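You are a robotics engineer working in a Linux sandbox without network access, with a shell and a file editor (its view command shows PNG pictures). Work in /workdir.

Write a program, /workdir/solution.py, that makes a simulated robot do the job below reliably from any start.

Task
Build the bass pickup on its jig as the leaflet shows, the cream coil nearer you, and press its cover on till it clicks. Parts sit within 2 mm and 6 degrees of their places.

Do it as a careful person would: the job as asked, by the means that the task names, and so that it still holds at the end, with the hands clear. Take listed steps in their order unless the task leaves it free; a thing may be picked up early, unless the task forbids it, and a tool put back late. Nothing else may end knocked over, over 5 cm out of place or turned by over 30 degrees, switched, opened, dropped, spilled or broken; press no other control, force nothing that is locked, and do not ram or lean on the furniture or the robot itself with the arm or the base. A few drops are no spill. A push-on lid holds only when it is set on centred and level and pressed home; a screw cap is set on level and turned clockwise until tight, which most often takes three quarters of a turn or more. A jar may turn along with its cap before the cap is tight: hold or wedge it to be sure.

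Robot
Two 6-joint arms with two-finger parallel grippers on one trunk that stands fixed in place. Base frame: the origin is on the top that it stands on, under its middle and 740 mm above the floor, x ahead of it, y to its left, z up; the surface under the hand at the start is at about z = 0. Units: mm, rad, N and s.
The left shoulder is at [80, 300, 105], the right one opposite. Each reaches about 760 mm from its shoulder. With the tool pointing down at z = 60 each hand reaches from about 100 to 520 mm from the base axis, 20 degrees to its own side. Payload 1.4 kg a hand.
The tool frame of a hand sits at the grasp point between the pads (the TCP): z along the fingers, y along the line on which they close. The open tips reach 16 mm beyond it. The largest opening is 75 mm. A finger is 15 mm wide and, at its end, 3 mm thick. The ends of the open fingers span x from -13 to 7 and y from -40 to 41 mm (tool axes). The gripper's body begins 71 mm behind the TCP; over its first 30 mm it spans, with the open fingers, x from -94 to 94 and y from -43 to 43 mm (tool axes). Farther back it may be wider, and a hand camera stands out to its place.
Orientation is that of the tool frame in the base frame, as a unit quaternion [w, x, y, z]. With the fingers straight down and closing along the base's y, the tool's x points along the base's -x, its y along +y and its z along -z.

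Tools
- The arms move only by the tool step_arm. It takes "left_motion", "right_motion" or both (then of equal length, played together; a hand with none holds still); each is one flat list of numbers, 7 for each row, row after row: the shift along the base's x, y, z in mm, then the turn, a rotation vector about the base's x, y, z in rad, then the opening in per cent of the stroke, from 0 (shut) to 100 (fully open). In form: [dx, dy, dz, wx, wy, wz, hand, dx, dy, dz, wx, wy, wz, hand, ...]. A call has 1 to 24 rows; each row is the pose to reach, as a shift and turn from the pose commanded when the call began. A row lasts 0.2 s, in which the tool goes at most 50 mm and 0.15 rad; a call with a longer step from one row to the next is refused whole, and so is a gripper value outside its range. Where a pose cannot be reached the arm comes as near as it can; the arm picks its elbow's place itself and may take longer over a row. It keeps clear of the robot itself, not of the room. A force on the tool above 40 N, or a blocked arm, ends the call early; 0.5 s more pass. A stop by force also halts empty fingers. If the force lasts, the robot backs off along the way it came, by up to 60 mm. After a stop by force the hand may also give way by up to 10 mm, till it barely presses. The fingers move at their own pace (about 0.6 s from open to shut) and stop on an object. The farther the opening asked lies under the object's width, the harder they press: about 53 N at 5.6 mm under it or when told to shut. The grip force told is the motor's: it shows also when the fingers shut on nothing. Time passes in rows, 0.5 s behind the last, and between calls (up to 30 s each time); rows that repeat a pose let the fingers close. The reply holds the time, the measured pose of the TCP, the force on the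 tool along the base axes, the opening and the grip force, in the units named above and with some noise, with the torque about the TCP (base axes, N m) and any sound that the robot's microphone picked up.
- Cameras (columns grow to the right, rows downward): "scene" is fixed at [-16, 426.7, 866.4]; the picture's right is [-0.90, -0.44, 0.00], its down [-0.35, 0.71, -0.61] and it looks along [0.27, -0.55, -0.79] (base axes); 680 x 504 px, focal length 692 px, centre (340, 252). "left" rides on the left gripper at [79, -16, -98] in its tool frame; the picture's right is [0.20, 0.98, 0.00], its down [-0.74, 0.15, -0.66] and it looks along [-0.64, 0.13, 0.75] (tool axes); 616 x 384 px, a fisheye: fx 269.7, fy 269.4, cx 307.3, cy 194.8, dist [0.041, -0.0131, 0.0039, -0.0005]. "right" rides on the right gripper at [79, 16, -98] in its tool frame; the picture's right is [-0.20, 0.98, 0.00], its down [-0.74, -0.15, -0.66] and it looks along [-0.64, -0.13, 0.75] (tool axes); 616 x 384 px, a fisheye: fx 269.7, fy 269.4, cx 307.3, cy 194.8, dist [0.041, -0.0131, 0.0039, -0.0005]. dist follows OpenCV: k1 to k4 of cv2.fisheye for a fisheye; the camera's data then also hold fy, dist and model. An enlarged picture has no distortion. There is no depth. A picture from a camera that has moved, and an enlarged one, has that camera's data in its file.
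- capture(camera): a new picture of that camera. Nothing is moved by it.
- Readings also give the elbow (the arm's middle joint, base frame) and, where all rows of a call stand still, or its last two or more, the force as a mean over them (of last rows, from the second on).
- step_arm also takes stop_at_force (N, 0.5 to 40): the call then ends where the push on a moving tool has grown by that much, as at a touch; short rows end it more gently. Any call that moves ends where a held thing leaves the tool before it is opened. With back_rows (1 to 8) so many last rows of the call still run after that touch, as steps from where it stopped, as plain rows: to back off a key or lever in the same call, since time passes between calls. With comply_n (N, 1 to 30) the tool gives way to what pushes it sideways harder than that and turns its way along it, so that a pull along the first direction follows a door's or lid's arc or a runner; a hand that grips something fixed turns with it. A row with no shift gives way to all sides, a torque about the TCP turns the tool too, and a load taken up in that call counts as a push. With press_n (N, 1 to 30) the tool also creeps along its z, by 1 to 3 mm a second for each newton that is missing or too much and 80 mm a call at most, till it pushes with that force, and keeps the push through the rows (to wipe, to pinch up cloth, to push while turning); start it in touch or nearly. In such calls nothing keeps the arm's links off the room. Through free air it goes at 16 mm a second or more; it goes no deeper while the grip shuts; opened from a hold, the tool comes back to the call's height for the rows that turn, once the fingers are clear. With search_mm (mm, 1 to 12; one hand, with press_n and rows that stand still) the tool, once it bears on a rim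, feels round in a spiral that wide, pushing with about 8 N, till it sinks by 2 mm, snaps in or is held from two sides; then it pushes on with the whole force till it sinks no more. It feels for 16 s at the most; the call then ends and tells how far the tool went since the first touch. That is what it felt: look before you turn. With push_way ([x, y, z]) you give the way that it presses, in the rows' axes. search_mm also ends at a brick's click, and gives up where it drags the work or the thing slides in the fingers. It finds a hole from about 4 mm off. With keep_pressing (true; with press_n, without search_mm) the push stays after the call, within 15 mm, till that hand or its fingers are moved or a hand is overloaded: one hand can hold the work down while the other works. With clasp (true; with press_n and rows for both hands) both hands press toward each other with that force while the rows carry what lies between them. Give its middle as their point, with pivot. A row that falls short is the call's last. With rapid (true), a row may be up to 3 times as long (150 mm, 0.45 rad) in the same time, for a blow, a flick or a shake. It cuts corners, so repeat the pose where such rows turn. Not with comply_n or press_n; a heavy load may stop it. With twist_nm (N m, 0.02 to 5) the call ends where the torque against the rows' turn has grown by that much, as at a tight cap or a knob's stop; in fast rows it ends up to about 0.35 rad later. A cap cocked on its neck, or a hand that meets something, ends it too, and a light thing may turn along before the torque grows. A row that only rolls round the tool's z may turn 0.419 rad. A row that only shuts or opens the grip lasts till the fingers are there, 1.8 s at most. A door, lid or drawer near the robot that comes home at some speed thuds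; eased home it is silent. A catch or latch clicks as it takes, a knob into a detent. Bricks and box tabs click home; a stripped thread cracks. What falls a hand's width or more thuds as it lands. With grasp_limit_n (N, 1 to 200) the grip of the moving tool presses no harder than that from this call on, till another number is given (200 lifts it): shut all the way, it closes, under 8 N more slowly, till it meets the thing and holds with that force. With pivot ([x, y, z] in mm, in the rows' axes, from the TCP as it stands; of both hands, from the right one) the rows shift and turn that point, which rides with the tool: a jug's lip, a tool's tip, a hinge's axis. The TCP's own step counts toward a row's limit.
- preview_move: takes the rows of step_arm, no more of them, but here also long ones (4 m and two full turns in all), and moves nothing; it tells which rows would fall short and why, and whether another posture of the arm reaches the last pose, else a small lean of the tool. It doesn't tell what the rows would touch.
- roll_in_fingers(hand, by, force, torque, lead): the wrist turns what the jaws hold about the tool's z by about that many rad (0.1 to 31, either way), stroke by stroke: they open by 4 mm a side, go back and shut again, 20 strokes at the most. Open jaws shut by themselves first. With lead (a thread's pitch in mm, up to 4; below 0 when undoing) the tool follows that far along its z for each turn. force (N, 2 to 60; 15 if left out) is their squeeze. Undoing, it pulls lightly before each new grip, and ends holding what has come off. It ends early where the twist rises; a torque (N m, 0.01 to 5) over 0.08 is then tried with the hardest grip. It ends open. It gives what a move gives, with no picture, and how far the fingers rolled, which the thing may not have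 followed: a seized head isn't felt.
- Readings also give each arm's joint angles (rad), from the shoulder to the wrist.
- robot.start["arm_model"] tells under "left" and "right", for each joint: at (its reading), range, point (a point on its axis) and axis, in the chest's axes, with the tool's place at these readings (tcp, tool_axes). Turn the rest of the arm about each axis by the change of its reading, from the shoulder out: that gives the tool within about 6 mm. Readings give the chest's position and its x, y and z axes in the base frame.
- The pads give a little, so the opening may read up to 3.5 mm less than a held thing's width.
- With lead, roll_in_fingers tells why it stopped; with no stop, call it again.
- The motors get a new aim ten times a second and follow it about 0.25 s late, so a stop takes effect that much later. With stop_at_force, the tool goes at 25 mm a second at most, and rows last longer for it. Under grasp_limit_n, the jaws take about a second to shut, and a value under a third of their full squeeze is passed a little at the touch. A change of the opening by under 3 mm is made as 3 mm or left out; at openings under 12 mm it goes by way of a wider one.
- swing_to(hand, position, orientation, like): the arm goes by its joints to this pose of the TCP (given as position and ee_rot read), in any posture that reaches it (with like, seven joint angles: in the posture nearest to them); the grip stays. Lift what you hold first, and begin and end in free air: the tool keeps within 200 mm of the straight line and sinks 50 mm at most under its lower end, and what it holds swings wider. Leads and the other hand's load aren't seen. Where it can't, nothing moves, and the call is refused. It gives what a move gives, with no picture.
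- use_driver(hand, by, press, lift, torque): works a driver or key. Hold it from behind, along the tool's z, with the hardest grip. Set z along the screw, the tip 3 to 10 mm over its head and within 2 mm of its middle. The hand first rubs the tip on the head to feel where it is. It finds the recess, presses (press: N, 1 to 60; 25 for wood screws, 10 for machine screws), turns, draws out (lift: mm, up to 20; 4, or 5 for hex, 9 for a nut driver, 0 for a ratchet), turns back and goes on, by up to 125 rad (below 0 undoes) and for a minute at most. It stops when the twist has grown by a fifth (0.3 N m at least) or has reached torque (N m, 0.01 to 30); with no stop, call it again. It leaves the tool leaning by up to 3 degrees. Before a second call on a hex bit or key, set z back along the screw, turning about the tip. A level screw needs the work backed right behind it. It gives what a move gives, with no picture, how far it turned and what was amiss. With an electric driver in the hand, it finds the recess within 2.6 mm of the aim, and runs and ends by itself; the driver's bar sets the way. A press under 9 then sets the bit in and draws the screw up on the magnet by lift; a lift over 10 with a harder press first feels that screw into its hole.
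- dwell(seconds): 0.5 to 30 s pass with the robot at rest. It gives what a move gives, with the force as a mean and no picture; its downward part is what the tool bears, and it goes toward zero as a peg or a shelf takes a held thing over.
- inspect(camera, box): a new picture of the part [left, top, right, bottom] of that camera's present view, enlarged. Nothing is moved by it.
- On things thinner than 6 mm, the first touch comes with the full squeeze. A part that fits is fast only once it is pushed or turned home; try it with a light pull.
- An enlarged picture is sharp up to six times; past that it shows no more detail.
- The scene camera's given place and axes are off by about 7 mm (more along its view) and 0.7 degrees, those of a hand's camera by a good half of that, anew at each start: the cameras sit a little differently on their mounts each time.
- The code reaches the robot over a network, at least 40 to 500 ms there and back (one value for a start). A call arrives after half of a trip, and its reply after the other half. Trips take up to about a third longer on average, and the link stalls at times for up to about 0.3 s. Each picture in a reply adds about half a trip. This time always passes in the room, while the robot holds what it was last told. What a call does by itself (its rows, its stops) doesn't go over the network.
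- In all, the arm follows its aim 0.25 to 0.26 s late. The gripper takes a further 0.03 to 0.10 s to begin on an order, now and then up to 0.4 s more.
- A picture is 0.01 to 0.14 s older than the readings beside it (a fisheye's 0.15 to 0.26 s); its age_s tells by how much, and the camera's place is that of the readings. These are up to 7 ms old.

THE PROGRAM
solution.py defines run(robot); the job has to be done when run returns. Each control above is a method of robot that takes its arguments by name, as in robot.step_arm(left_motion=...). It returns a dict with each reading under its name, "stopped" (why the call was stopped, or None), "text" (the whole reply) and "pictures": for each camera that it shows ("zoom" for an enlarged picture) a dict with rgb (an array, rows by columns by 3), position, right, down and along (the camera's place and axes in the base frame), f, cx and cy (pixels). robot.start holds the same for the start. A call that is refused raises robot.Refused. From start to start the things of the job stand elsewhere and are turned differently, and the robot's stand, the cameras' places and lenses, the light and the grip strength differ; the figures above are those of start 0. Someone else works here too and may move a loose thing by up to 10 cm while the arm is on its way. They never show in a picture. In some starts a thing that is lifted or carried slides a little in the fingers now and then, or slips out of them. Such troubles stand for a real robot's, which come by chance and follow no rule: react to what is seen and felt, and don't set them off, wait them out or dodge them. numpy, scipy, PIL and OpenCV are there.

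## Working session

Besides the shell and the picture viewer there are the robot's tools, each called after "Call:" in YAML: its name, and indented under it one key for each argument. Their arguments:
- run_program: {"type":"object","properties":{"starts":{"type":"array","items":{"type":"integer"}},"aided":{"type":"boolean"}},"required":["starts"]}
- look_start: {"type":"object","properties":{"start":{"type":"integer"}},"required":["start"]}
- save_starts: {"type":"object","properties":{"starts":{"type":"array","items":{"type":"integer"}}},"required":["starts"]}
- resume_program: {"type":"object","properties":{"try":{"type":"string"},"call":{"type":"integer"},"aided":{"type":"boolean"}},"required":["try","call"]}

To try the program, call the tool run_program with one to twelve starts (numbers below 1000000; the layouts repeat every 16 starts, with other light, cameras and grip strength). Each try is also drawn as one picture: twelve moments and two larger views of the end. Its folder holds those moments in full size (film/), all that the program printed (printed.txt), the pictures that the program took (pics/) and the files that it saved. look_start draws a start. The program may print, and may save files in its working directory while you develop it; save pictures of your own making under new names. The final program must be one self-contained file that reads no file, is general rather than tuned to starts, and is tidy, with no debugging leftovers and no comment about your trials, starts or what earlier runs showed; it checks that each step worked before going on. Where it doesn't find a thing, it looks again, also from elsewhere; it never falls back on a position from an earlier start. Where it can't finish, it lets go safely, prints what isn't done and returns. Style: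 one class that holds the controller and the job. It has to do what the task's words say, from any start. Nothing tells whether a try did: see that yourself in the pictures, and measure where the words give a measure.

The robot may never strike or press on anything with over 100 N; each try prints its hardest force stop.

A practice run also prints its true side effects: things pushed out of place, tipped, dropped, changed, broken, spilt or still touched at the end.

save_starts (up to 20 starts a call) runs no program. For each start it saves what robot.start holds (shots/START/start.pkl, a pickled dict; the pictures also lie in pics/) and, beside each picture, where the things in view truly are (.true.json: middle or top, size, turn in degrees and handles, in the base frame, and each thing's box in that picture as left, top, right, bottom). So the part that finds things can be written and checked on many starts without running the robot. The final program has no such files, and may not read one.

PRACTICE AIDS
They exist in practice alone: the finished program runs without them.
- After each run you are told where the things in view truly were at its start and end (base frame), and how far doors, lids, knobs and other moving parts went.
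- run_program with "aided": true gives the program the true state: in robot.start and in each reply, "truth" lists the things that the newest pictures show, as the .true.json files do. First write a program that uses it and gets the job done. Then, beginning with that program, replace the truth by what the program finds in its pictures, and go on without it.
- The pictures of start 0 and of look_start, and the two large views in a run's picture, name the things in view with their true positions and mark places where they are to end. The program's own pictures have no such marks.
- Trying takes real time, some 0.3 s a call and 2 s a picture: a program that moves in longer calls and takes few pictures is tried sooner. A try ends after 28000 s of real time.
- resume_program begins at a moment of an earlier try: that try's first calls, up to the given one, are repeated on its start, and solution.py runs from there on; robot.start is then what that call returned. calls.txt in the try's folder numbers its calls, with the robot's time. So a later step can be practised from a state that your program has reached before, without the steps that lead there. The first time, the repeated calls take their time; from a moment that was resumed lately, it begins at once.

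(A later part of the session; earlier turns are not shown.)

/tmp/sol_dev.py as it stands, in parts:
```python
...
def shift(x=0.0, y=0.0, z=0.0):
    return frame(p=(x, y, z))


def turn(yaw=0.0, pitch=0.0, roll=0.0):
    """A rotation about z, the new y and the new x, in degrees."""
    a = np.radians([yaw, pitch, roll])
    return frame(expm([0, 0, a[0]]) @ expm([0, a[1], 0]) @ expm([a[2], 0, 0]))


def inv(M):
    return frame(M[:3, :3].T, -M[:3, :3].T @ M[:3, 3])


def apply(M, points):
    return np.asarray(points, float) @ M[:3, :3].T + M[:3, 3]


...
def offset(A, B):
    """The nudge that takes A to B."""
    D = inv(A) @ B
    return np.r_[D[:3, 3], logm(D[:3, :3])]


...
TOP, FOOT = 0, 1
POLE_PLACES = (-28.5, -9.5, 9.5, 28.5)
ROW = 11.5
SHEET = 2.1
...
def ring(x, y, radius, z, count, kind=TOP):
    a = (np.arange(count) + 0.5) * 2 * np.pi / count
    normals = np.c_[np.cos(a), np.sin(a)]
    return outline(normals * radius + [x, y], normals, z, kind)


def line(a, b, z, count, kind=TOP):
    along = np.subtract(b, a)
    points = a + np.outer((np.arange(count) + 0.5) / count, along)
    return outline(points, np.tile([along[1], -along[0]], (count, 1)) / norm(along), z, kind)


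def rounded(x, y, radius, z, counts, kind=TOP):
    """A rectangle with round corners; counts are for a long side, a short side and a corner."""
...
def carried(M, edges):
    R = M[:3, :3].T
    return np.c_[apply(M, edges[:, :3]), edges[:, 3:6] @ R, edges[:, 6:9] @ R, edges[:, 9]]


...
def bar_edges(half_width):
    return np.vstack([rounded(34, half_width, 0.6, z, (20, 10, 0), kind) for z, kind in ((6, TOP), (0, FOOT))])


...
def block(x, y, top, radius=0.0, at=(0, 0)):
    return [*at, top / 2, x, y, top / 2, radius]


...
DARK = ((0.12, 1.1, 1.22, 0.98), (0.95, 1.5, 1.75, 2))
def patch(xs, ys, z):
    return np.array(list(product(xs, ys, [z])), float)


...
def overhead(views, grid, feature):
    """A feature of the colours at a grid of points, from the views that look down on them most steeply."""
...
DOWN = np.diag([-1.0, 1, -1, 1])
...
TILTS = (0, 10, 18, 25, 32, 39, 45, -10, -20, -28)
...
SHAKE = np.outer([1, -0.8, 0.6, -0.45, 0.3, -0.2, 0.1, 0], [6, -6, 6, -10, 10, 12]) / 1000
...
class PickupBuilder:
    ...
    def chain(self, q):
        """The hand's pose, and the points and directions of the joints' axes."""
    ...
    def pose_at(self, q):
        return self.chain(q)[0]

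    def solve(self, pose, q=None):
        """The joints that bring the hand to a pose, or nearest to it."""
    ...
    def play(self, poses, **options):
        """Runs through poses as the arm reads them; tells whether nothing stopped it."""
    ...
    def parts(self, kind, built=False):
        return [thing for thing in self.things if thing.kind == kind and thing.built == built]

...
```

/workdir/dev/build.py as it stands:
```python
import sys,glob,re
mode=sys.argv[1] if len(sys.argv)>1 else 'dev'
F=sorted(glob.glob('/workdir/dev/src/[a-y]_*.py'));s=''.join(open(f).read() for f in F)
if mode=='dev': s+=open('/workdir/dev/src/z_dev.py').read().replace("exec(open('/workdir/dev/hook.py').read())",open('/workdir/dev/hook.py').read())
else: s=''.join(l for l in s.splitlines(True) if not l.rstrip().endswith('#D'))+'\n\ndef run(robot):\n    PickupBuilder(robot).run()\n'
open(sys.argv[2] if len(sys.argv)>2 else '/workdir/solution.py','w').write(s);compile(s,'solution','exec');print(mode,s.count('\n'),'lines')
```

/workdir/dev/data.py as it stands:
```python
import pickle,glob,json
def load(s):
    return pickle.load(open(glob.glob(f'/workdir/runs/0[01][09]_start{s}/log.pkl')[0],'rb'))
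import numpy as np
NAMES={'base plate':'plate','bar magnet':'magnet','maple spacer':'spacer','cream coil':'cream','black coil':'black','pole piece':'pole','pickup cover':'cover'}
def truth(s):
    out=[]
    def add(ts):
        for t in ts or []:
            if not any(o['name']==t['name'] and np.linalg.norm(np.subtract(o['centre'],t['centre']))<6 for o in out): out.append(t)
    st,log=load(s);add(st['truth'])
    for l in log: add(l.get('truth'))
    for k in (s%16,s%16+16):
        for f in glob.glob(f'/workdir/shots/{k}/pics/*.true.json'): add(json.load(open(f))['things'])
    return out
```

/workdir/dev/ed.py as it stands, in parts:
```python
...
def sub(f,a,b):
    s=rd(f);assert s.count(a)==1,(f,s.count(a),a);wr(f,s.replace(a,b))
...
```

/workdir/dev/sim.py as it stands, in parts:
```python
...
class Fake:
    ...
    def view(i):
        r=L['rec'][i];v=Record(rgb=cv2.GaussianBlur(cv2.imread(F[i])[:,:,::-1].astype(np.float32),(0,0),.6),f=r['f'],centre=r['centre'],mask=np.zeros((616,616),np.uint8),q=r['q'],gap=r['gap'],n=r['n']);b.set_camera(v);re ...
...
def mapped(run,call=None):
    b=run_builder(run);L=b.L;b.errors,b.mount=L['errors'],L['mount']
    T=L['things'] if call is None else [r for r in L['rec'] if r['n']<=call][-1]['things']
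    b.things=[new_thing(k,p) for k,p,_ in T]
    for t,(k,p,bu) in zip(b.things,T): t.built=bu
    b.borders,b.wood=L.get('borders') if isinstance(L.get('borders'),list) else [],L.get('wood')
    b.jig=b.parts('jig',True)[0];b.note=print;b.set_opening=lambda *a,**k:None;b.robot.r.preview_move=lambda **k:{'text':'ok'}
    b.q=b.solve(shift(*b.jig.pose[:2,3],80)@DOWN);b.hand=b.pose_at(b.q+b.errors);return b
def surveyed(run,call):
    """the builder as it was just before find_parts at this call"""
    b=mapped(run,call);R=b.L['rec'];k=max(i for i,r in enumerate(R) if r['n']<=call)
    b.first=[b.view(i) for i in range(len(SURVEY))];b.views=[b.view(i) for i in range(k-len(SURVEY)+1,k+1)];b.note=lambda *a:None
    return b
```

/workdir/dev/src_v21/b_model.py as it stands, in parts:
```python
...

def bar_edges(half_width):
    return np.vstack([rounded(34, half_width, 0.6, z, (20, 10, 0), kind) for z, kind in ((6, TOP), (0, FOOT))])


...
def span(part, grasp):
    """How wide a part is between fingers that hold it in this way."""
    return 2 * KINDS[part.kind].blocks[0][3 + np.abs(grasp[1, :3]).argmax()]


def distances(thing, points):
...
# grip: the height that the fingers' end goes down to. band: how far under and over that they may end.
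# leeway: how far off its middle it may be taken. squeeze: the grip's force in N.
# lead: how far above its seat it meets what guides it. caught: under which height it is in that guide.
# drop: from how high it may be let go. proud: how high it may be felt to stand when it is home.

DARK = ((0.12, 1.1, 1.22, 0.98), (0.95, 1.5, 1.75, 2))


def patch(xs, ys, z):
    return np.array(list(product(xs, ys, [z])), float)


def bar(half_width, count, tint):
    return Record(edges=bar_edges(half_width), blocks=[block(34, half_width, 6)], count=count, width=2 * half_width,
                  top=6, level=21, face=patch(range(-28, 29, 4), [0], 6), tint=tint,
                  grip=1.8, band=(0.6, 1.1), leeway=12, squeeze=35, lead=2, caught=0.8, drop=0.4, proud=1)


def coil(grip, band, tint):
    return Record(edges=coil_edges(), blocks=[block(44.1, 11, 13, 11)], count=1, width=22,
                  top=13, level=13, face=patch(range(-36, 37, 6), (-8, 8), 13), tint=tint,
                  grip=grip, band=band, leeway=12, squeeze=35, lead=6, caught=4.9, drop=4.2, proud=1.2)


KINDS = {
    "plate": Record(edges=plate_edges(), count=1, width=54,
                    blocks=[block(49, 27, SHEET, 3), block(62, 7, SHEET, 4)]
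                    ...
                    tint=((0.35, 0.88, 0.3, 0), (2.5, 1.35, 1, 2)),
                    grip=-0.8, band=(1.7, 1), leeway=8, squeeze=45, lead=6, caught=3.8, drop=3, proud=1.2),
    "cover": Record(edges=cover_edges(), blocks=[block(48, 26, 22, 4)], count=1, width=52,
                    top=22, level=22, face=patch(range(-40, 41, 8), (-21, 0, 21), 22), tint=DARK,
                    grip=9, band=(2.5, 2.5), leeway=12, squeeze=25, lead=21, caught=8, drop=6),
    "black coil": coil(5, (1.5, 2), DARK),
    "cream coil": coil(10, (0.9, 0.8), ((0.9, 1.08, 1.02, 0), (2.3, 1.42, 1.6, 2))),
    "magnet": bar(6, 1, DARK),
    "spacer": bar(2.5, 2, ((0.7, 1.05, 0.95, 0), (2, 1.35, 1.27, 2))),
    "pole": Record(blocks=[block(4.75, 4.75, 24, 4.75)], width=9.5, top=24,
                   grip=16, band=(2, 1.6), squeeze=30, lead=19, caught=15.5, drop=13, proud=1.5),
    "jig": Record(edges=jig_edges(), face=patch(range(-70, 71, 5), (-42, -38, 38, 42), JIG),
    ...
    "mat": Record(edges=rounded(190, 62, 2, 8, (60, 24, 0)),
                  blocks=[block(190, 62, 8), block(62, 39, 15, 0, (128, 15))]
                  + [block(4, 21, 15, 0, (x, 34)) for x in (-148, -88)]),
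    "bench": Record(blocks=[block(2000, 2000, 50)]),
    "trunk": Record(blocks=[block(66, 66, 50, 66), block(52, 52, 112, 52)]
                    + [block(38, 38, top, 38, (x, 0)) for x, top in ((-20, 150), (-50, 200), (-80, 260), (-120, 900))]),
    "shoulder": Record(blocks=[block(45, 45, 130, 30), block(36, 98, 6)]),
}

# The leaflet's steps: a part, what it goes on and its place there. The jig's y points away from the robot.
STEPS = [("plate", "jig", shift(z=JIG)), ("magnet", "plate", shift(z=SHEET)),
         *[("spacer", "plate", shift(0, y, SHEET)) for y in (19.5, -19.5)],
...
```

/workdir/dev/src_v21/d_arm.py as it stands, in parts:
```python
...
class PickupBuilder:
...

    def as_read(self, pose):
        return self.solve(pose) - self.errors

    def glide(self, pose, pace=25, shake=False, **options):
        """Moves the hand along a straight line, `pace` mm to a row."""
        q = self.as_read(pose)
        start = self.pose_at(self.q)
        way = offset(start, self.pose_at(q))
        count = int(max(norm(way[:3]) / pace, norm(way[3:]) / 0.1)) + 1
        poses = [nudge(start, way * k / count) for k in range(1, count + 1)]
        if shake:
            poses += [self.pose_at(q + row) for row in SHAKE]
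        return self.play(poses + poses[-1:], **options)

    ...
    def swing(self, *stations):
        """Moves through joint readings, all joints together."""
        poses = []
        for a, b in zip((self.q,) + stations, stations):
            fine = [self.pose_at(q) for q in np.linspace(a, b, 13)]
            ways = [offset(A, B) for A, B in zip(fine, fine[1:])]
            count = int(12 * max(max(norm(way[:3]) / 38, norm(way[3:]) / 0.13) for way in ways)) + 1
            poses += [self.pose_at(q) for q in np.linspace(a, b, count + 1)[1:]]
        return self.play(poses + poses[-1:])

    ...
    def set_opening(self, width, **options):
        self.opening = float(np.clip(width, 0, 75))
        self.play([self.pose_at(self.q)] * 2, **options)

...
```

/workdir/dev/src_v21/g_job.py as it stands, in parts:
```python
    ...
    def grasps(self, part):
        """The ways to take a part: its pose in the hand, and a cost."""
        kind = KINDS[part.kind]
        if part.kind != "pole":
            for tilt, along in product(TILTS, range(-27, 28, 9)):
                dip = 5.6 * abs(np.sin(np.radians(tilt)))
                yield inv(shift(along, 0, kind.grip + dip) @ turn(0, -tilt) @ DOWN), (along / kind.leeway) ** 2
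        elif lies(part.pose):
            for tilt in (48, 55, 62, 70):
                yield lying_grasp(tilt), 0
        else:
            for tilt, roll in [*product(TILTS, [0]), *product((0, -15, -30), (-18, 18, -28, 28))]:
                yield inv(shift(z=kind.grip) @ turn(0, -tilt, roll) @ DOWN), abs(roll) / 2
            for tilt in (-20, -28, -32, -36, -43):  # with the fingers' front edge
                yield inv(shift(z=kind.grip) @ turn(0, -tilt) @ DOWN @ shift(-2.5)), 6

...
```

View /workdir/v/s.png

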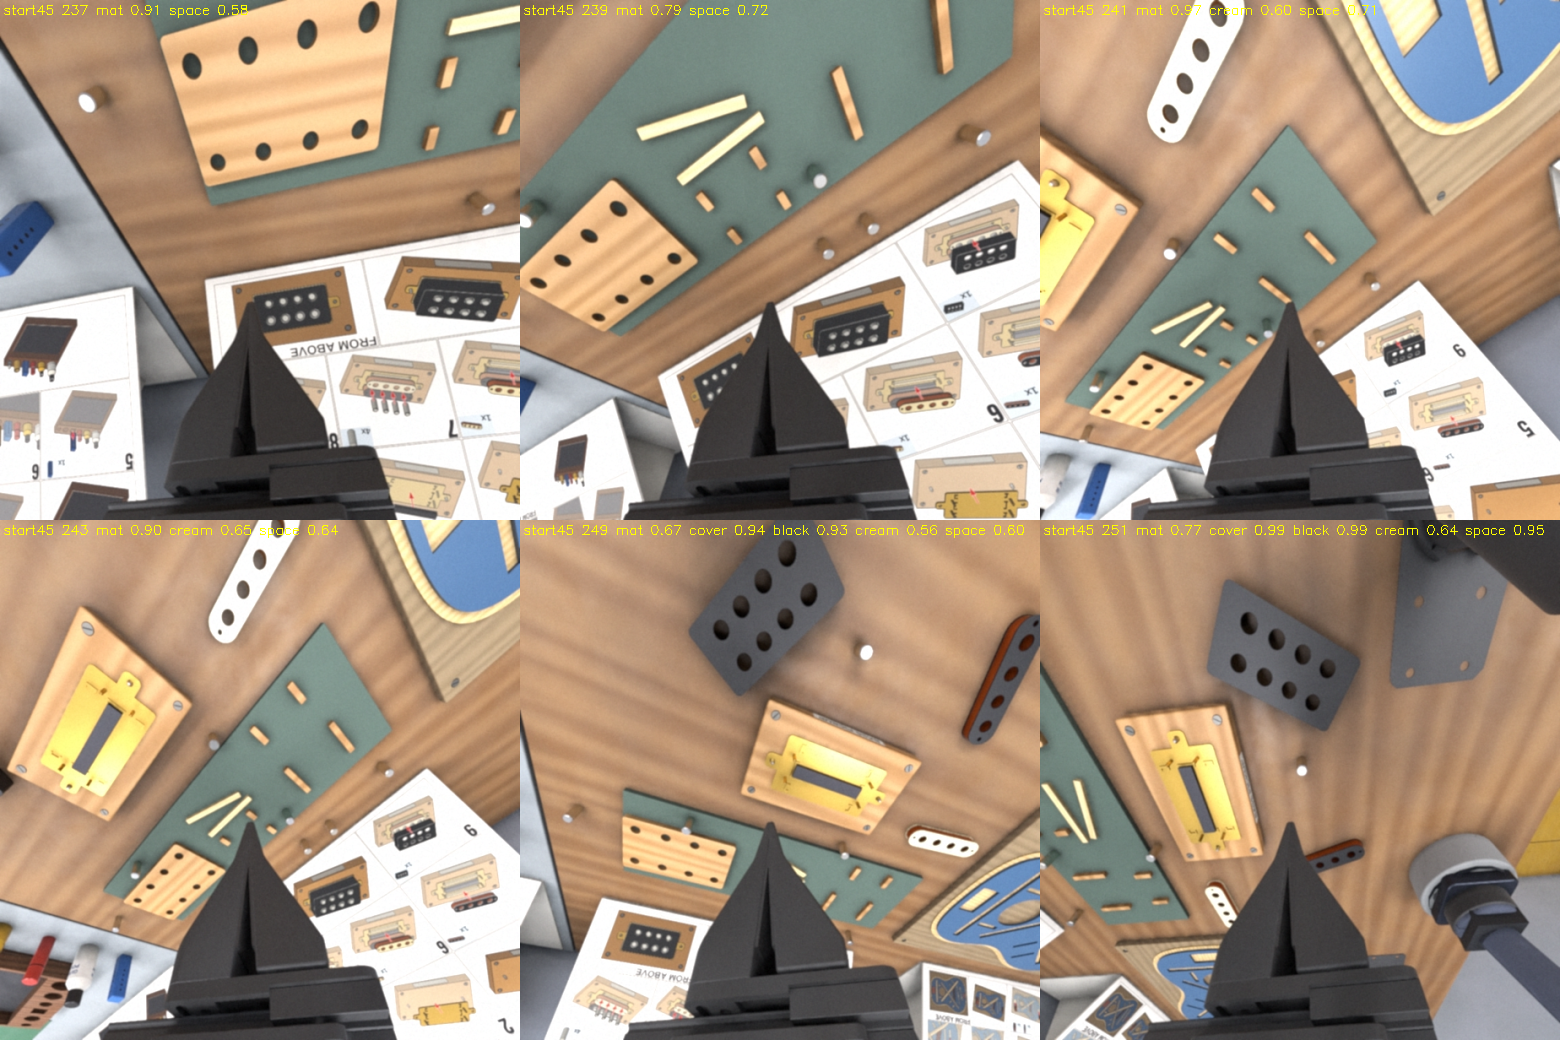

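```bash
cd /workdir; cat > dev/d3.py <<'EOF'
exec(open('/workdir/dev/sim.py').read())
b=surveyed('037_45',257)
mat=b.parts('mat')[0]
xs,ys=np.arange(-200,200,.25),np.arange(-70,70,.25)
grid=apply(mat.pose,np.stack(np.meshgrid(xs,ys,[15]),-1)[:,:,0])
im=np.dstack([overhead(b.views,grid,lambda rgb,k=k:np.ascontiguousarray(rgb[...,k]))[0] for k in (2,1,0)]).clip(0,255).astype(np.uint8)
m=((im[...,2].astype(int)-im[...,1]>25)&(im[...,2]>170)).astype(np.uint8)
n,lab,st,c=cv2.connectedComponentsWithStats(m)
for s in st[1:]:
    if 600<s[4]<9000: print('x %.1f y %.1f half %.1f %.1f'%(xs[0]+(s[0]+s[2]/2)/4,ys[0]+(s[1]+s[3]/2)/4,s[2]/8,s[3]/8))
cv2.imwrite('/workdir/v/s.png',im)
EOF
python3 dev/d3.py; python3 - <<'EOF'
import glob,collections
C=collections.defaultdict(list)
for f in glob.glob('/workdir/runs/03[0356]_*/notes.txt'):
    k=None
    for l in open(f):
        w=l.split()
        if len(w)>2 and w[1]=='==': k=w[2]
        if len(w)>2 and w[1]=='plan': C[k].append(float(w[2]))
for k,v in C.items(): print(k,len(v),sorted(v)[-8:])
EOF
```

```text
x 194.9 y -36.0 half 5.1 34.0
x -141.8 y -43.2 half 3.2 10.2
x -93.0 y -42.6 half 3.2 10.4
x -147.5 y 22.6 half 3.5 20.1
x -87.6 y 22.5 half 3.4 20.0
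x -23.6 y 12.5 half 3.1 6.5
x 24.9 y 12.8 half 3.1 6.5
x 197.9 y 24.1 half 2.1 11.9
x 186.2 y 53.4 half 13.8 16.6
x -23.8 y 46.6 half 3.2 6.6
x 24.6 y 46.8 half 2.9 6.5
plate 28 [11.9, 15.58, 15.59, 20.26, 22.19, 23.75, 34.59, 52.46]
magnet 24 [0.28, 0.28, 0.28, 0.28, 0.36, 0.38, 0.83, 0.83]
spacer 45 [0.56, 0.56, 0.57, 0.57, 0.57, 0.58, 0.91, 1.86]
black 25 [0.88, 0.88, 0.89, 1.07, 1.82, 3.76, 3.87, 4.21]
cream 22 [1.7, 1.7, 1.7, 1.71, 1.71, 1.71, 1.73, 2.67]
pole 182 [23.57, 23.8, 26.5, 27.29, 28.61, 28.81, 32.89, 225.07]
cover 23 [0.16, 0.16, 0.22, 1.43, 1.51, 1.62, 125.9, 127.92]
```

View /workdir/v/s.png

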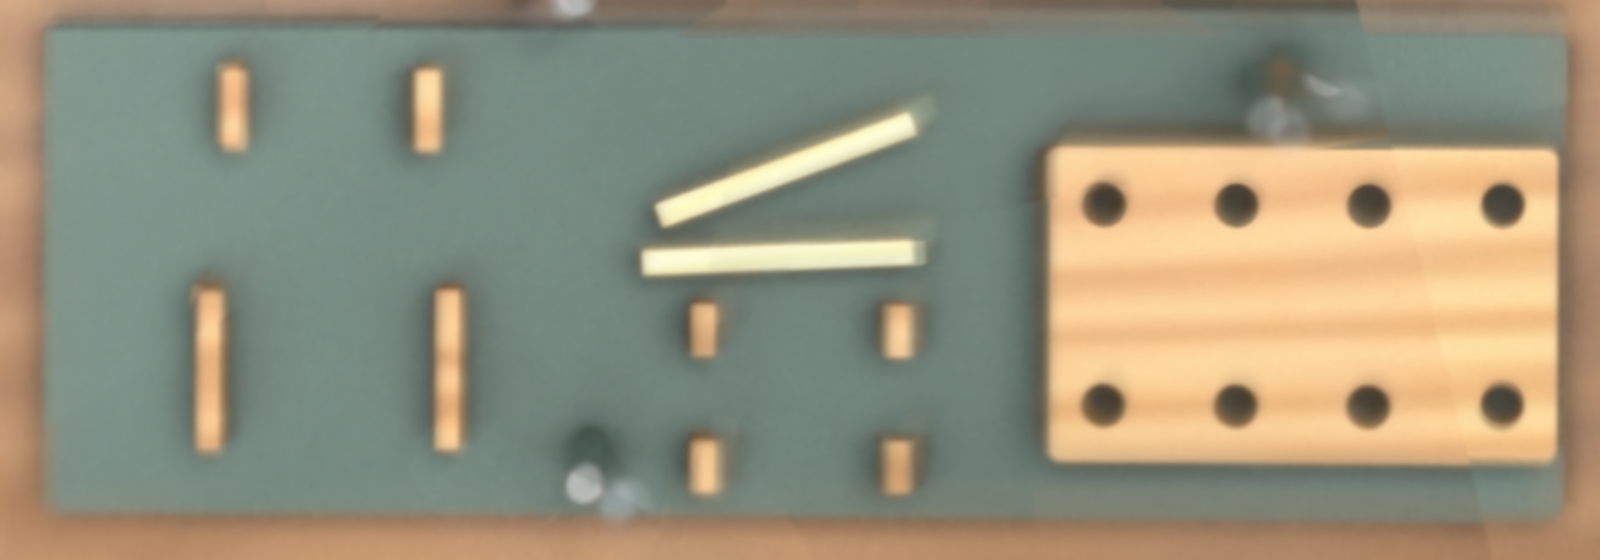

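```bash
cd /workdir; cat > dev/d3.py <<'EOF'
exec(open('/workdir/dev/sim.py').read())
ims=[]
for run in ('036_187','036_190','036_188','035_191','036_180','036_178'):
    b=mapped(run,46);b.views=[b.view(i) for i in range(12)]
    mat=b.parts('mat')[0]
    xs,ys=np.arange(-200,200,.5),np.arange(-70,70,.5)
    grid=apply(mat.pose,np.stack(np.meshgrid(xs,ys,[15]),-1)[:,:,0])
    im=np.dstack([overhead(b.views,grid,lambda rgb,k=k:np.ascontiguousarray(rgb[...,k]))[0] for k in (2,1,0)]).clip(0,255).astype(np.uint8)
    B=[block(64,39.5,15,0,(126,6))]+[block(3.3,20.5,15,0,(x,22.5)) for x in (-148,-88)]+[block(3.3,10.5,15,0,(x,-43)) for x in (-142,-93)]+[block(3.3,7,15,0,at) for at in product((-24,24),(12.5,46.5))]
    for x,y,_,a,c,_,_ in B: cv2.rectangle(im,(int((x-a+200)*2),int((y-c+70)*2)),(int((x+a+200)*2),int((y+c+70)*2)),(255,0,255),1)
    ims.append(im)
cv2.imwrite('/workdir/v/s.png',np.vstack([np.hstack(ims[i:i+2]) for i in (0,2,4)]))
EOF
python3 dev/d3.py
```

```text
Traceback (most recent call last):
  File "/workdir/dev/d3.py", line 4, in <module>
    b=mapped(run,46);b.views=[b.view(i) for i in range(12)]
  File "<string>", line 58, in mapped
IndexError: list index out of range
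```

View /workdir/v/s.png

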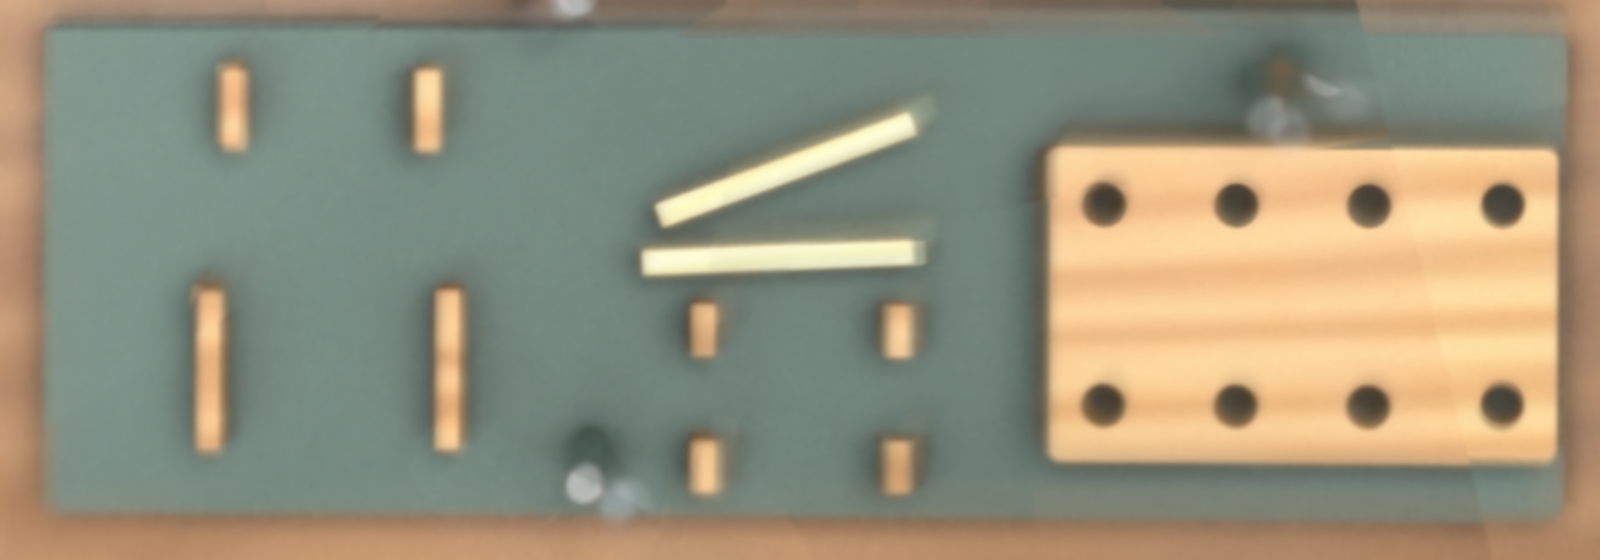

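```bash
cd /workdir; sed -i 's/mapped(run,46)/mapped(run,56)/' dev/d3.py; python3 dev/d3.py
```

```text
(no output)
```

View /workdir/v/s.png

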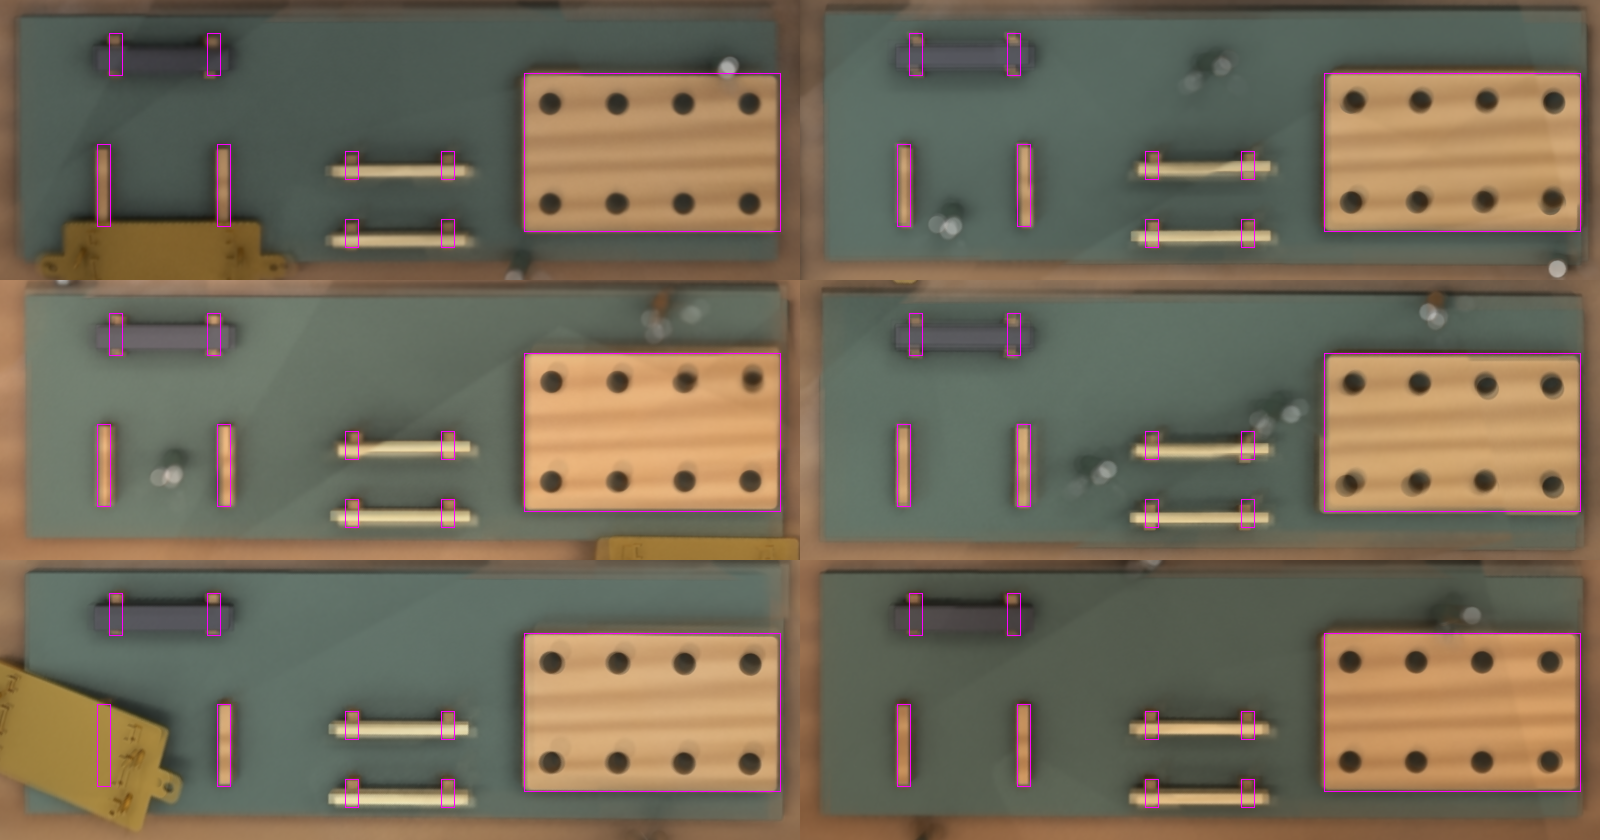

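```bash
cd /workdir; python3 dev/show.py 037_33 -raw -s520 376 378 380 382 384 388
```

```text
(no output)
```

View /workdir/v/s.png

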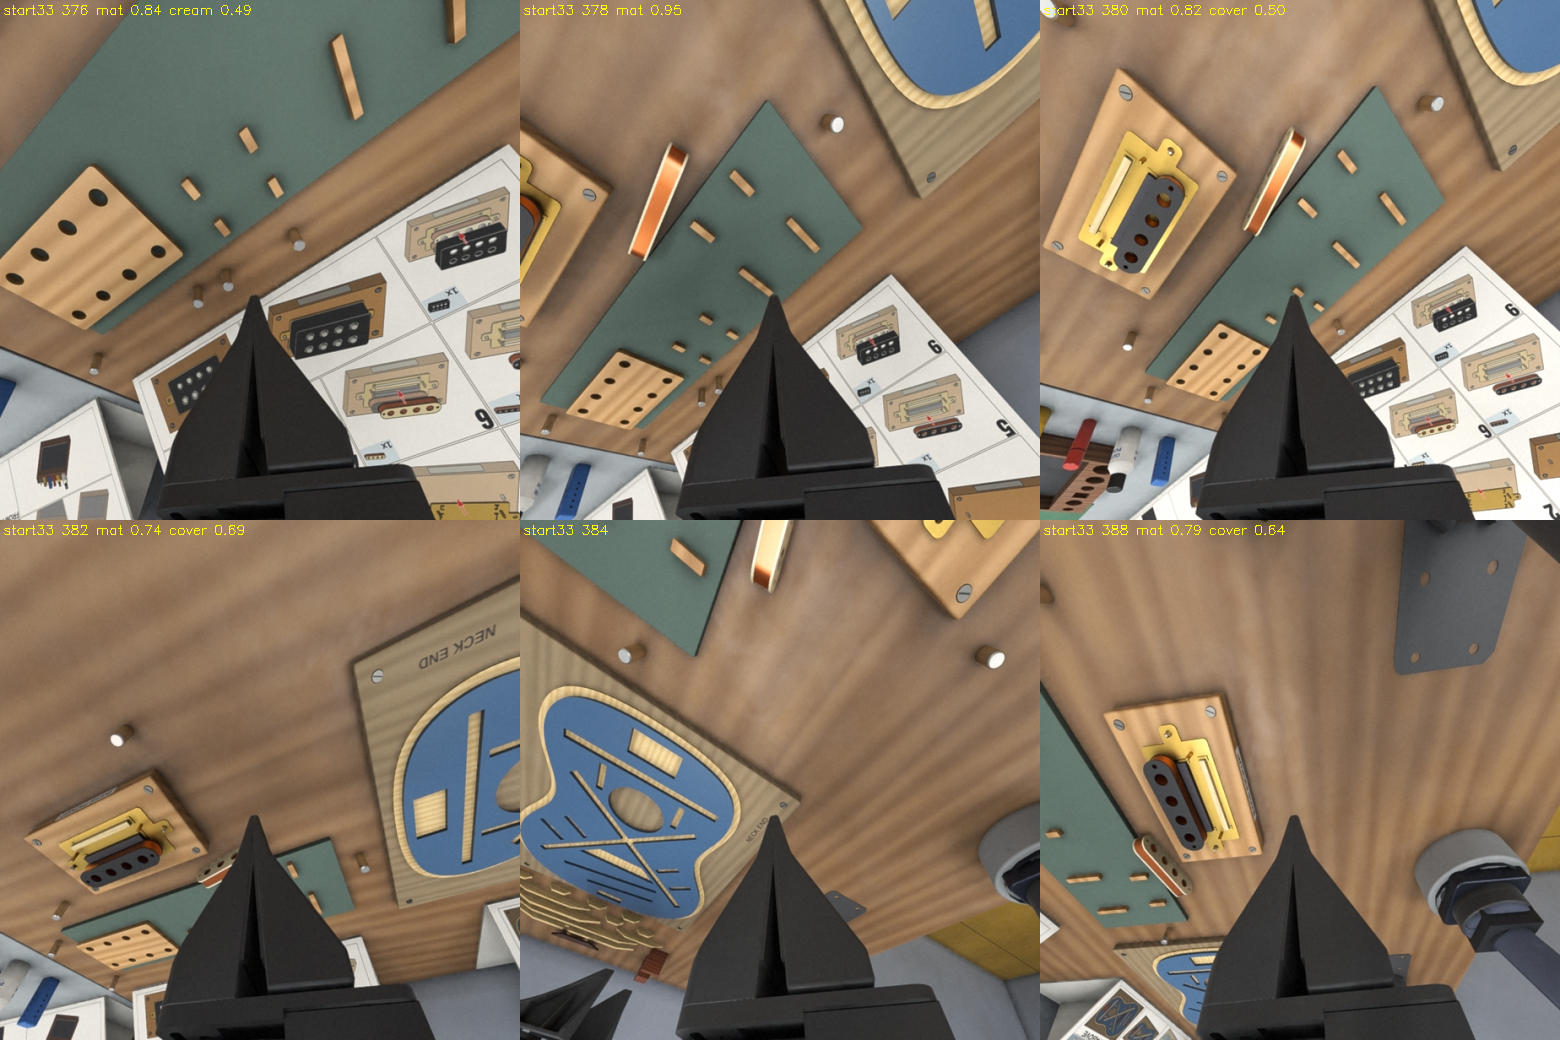

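```bash
cd /workdir; cat dev/ed.py; grep -h -A0 " grip [3-5]\.[0-9]* " runs/03[0-7]*/notes.txt | awk '{print $3}' | sort | uniq -c | tr '\n' ';'; cat > dev/e1.py <<'EOF'
exec(open('/workdir/dev/ed.py').read())
# ---- models
sub('b_model','''def bar_edges(half_width):
    return np.vstack([rounded(34, half_width, 0.6, z, (20, 10, 0), kind) for z, kind in ((6, TOP), (0, FOOT))])
''','''def bar_edges(half_width, top):
    return np.vstack([rounded(34, half_width, 0.6, z, (20, 10, 0), kind) for z, kind in ((top, TOP), (0, FOOT))])


def tipped_coil_edges():
    """A coil that stands on the rims of its flanges."""
    outer, inner = (rounded(44.15, 11.05, 11.05, z, (20, 0, 3)) for z in (6.5, 5))
    face = np.vstack([outer[outer[:, 7] < 0]] + [ring(x, 0, 4.95, 6.5, 8) for x in POLE_PLACES])
    face[:, 9] = FOOT
    flange = np.vstack([outer[outer[:, 7] > 0], inner[inner[:, 7] > 0], face])
    flange[:, 6:9] = (0, 0, 1)
    half = np.vstack([carried(shift(z=11) @ turn(0, 0, 90), flange), line((43, -5), (43, 5), 14, 8)])
    return np.vstack([half, carried(turn(180), half)])
''')
sub('b_model','''    """How wide a part is between fingers that hold it in this way."""
    return 2 * KINDS[part.kind].blocks[0][3 + np.abs(grasp[1, :3]).argmax()]
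''','''    """How wide a part is between fingers that hold it in this way."""
    kind, axis = KINDS[part.kind], np.abs(grasp[1, :3]).argmax()
    return kind.width if axis == 1 else 2 * kind.blocks[0][3 + axis]
''')
sub('b_model','''# leeway: how far off its middle it may be taken. squeeze: the grip's force in N.
''','''# holds: where along it the fingers may take it, and at what cost. squeeze: the grip's force in N.
''')
sub('b_model','''DARK = ((0.12, 1.1, 1.22, 0.98), (0.95, 1.5, 1.75, 2))
''','''DARK = ((0.12, 1.1, 1.22, 0.98), (0.95, 1.5, 1.75, 2))
PALE = ((0.7, 1.05, 0.95, 0), (2, 1.35, 1.27, 2))
COPPER = ((0.3, 0.4, 0.3, 0), (2.5, 1.25, 1.25, 2))
TIPPED, BY_POSTS = " on its side", " with its posts for a handle"
''')
sub('b_model','''def bar(half_width, count, tint):
    return Record(edges=bar_edges(half_width), blocks=[block(34, half_width, 6)], count=count, width=2 * half_width,
                  top=6, level=21, face=patch(range(-28, 29, 4), [0], 6), tint=tint,
                  grip=1.8, band=(0.6, 1.1), leeway=12, squeeze=35, lead=2, caught=0.8, drop=0.4, proud=1)
''','''def near_middle(leeway):
    return [(along, (along / leeway) ** 2) for along in range(-27, 28, 9)]


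def variant(kind, **changes):
    return Record(**{**vars(kind), **changes})


def bar(width, top, grip, count, tint):
    return Record(edges=bar_edges(width / 2, top), blocks=[block(34, width / 2, top)], count=count, width=width,
                  top=top, level=15 + top, face=patch(range(-28, 29, 4), [0], top), tint=tint, grip=grip,
                  band=(0.6, 1.1), holds=near_middle(12), squeeze=35, lead=2, caught=0.8, drop=0.4, proud=1)
''')
sub('b_model','band=band, leeway=12, squeeze=35, lead=6, caught=4.9, drop=4.2, proud=1.2)\n','''band=band, holds=near_middle(12), squeeze=35, lead=6, caught=4.9, drop=4.2, proud=1.2)


def tipped_coil():
    return Record(edges=tipped_coil_edges(), blocks=[block(44.1, 6.5, 22)], count=1, width=13,
                  top=22, level=22, face=patch(range(-30, 31, 5), (-2, 2), 21.5), tint=COPPER,
                  grip=14, band=(2, 2), holds=near_middle(12), squeeze=35)
''')
sub('b_model','''grip=-0.8, band=(1.7, 1), leeway=8, squeeze=45, lead=6, caught=3.8, drop=3, proud=1.2),''','''grip=-0.8, band=(1.7, 1), holds=near_middle(8), squeeze=45, lead=6, caught=3.8, drop=3, proud=1.2),''')
sub('b_model','band=(2.5, 2.5), leeway=12,','band=(2.5, 2.5), holds=near_middle(12),')
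sub('b_model','''    "magnet": bar(6, 1, DARK),
    "spacer": bar(2.5, 2, ((0.7, 1.05, 0.95, 0), (2, 1.35, 1.27, 2))),
    "pole": Record(blocks=[block(4.75, 4.75, 24, 4.75)], width=9.5, top=24,
''','''    "magnet": bar(12, 6, 1.8, 1, DARK),
    "spacer": bar(5, 6, 1.8, 2, PALE),
    "black coil" + TIPPED: tipped_coil(),
    "cream coil" + TIPPED: tipped_coil(),
    "magnet" + TIPPED: bar(6, 12, 7.2, 1, DARK),
    "spacer" + TIPPED: bar(6, 5, 1.5, 2, PALE),
    "pole": Record(blocks=[block(4.75, 4.75, 24, 4.75)], width=9.5, top=24, face=np.linspace((0, 0, 6), (0, 0, 22), 5),
''')
sub('b_model','''                  blocks=[block(190, 62, 8), block(62, 39, 15, 0, (128, 15))]
                  + [block(4, 21, 15, 0, (x, 34)) for x in (-148, -88)]),
''','''                  blocks=[block(190, 62, 8), block(64, 39.5, 15, 0, (126, 6))]
                  + [block(3.3, half, 15, 0, (x, y)) for half, xs, y in RESTS for x in xs]),
''')
sub('b_model','''KINDS = {
''','''# The rests on the parts' mat: their half length, and where they lie along it and across it.
RESTS = ((20.5, (-148, -88), 22.5), (10.5, (-142, -93), -43), (7, (-24, 24), 12.5), (7, (-24, 24), 46.5))

KINDS = {
''')
sub('b_model','''block(36, 98, 6)]),
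}
''','''block(36, 98, 6)]),
}
KINDS["plate" + BY_POSTS] = variant(KINDS["plate"], width=2 * ROW + 3, top=SHEET + 12, grip=6, band=(1.8, 2),
                                    holds=[(-39.2, 0), (39.2, 0)])
''')
sub('g_job','''            for tilt, along in product(TILTS, range(-27, 28, 9)):
                dip = 5.6 * abs(np.sin(np.radians(tilt)))
                yield inv(shift(along, 0, kind.grip + dip) @ turn(0, -tilt) @ DOWN), (along / kind.leeway) ** 2
''','''            for tilt, (along, cost) in product(TILTS, kind.holds):
                dip = 5.6 * abs(np.sin(np.radians(tilt)))
                yield inv(shift(along, 0, kind.grip + dip) @ turn(0, -tilt) @ DOWN), cost
''')
# ---- joint stops
sub('d_arm','''    def as_read(self, pose):
        return self.solve(pose) - self.errors
''','''    def off_stops(self, q):
        """These readings with the wrist eased off its stops, from which the arm refuses to move on."""
        eased = np.r_[q[:3], np.clip(q, *(self.limits + [0.012, -0.012]).T)[3:]]
        if np.any(eased != q):
            M, pivots, axes = self.chain(eased)
            J = np.cross(axes[:3], M[:3, 3] - pivots[:3]).T
            eased[:3] += np.linalg.solve(J.T @ J + 100 * np.eye(3), J.T @ (self.pose_at(q)[:3, 3] - M[:3, 3]))
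        return eased

    def as_read(self, pose):
        return self.off_stops(self.solve(pose) - self.errors)
''')
sub('d_arm','''        start = self.pose_at(self.q)
        way = offset(start, self.pose_at(q))''','''        start = self.pose_at(self.off_stops(self.q))
        way = offset(start, self.pose_at(q))''')
sub('d_arm','poses += [self.pose_at(q + row) for row in SHAKE]','poses += [self.pose_at(self.off_stops(q + row)) for row in SHAKE]')
sub('d_arm','poses += [self.pose_at(q) for q in np.linspace(a, b, count + 1)[1:]]','poses += [self.pose_at(self.off_stops(q)) for q in np.linspace(a, b, count + 1)[1:]]')
sub('d_arm','''        self.play([self.pose_at(self.q)] * 2, **options)''','''        self.play([self.pose_at(self.off_stops(self.q))] * 2, **options)''')
EOF
python3 dev/e1.py; python3 dev/build.py dev /tmp/x.py
```

```text
import re
def rd(f): return open('/workdir/dev/src/'+f.replace('.py','')+'.py').read()
def wr(f,s): open('/workdir/dev/src/'+f.replace('.py','')+'.py','w').write(s)
def sub(f,a,b):
    s=rd(f);assert s.count(a)==1,(f,s.count(a),a);wr(f,s.replace(a,b))
def meth(f,name,new):
    """replace the method/function `name` by the text `new`"""
    s=rd(f);m=re.search(r'^( *)def %s\(.*?(?=^\1def |^\1# ---|^\1@|^ {0,3}\S|\Z)'%name if 0 else r'^( *)def %s\('%name,s,flags=re.M);assert m,name
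    ind=m.group(1);e=re.compile(r'^(?= {0,%d}\S)'%len(ind),flags=re.M).search(s,s.index('\n',m.start())+1)
    end=e.start() if e else len(s);old=s[m.start():end];tail=old[len(old.rstrip('\n')):]
    wr(f,s[:m.start()]+(new.strip('\n')+tail if new.strip() else '')+s[end:])
     54 ;     11 3.80;      7 3.90;     15 4.00;     12 4.10;     10 4.20;dev 1887 lines
```

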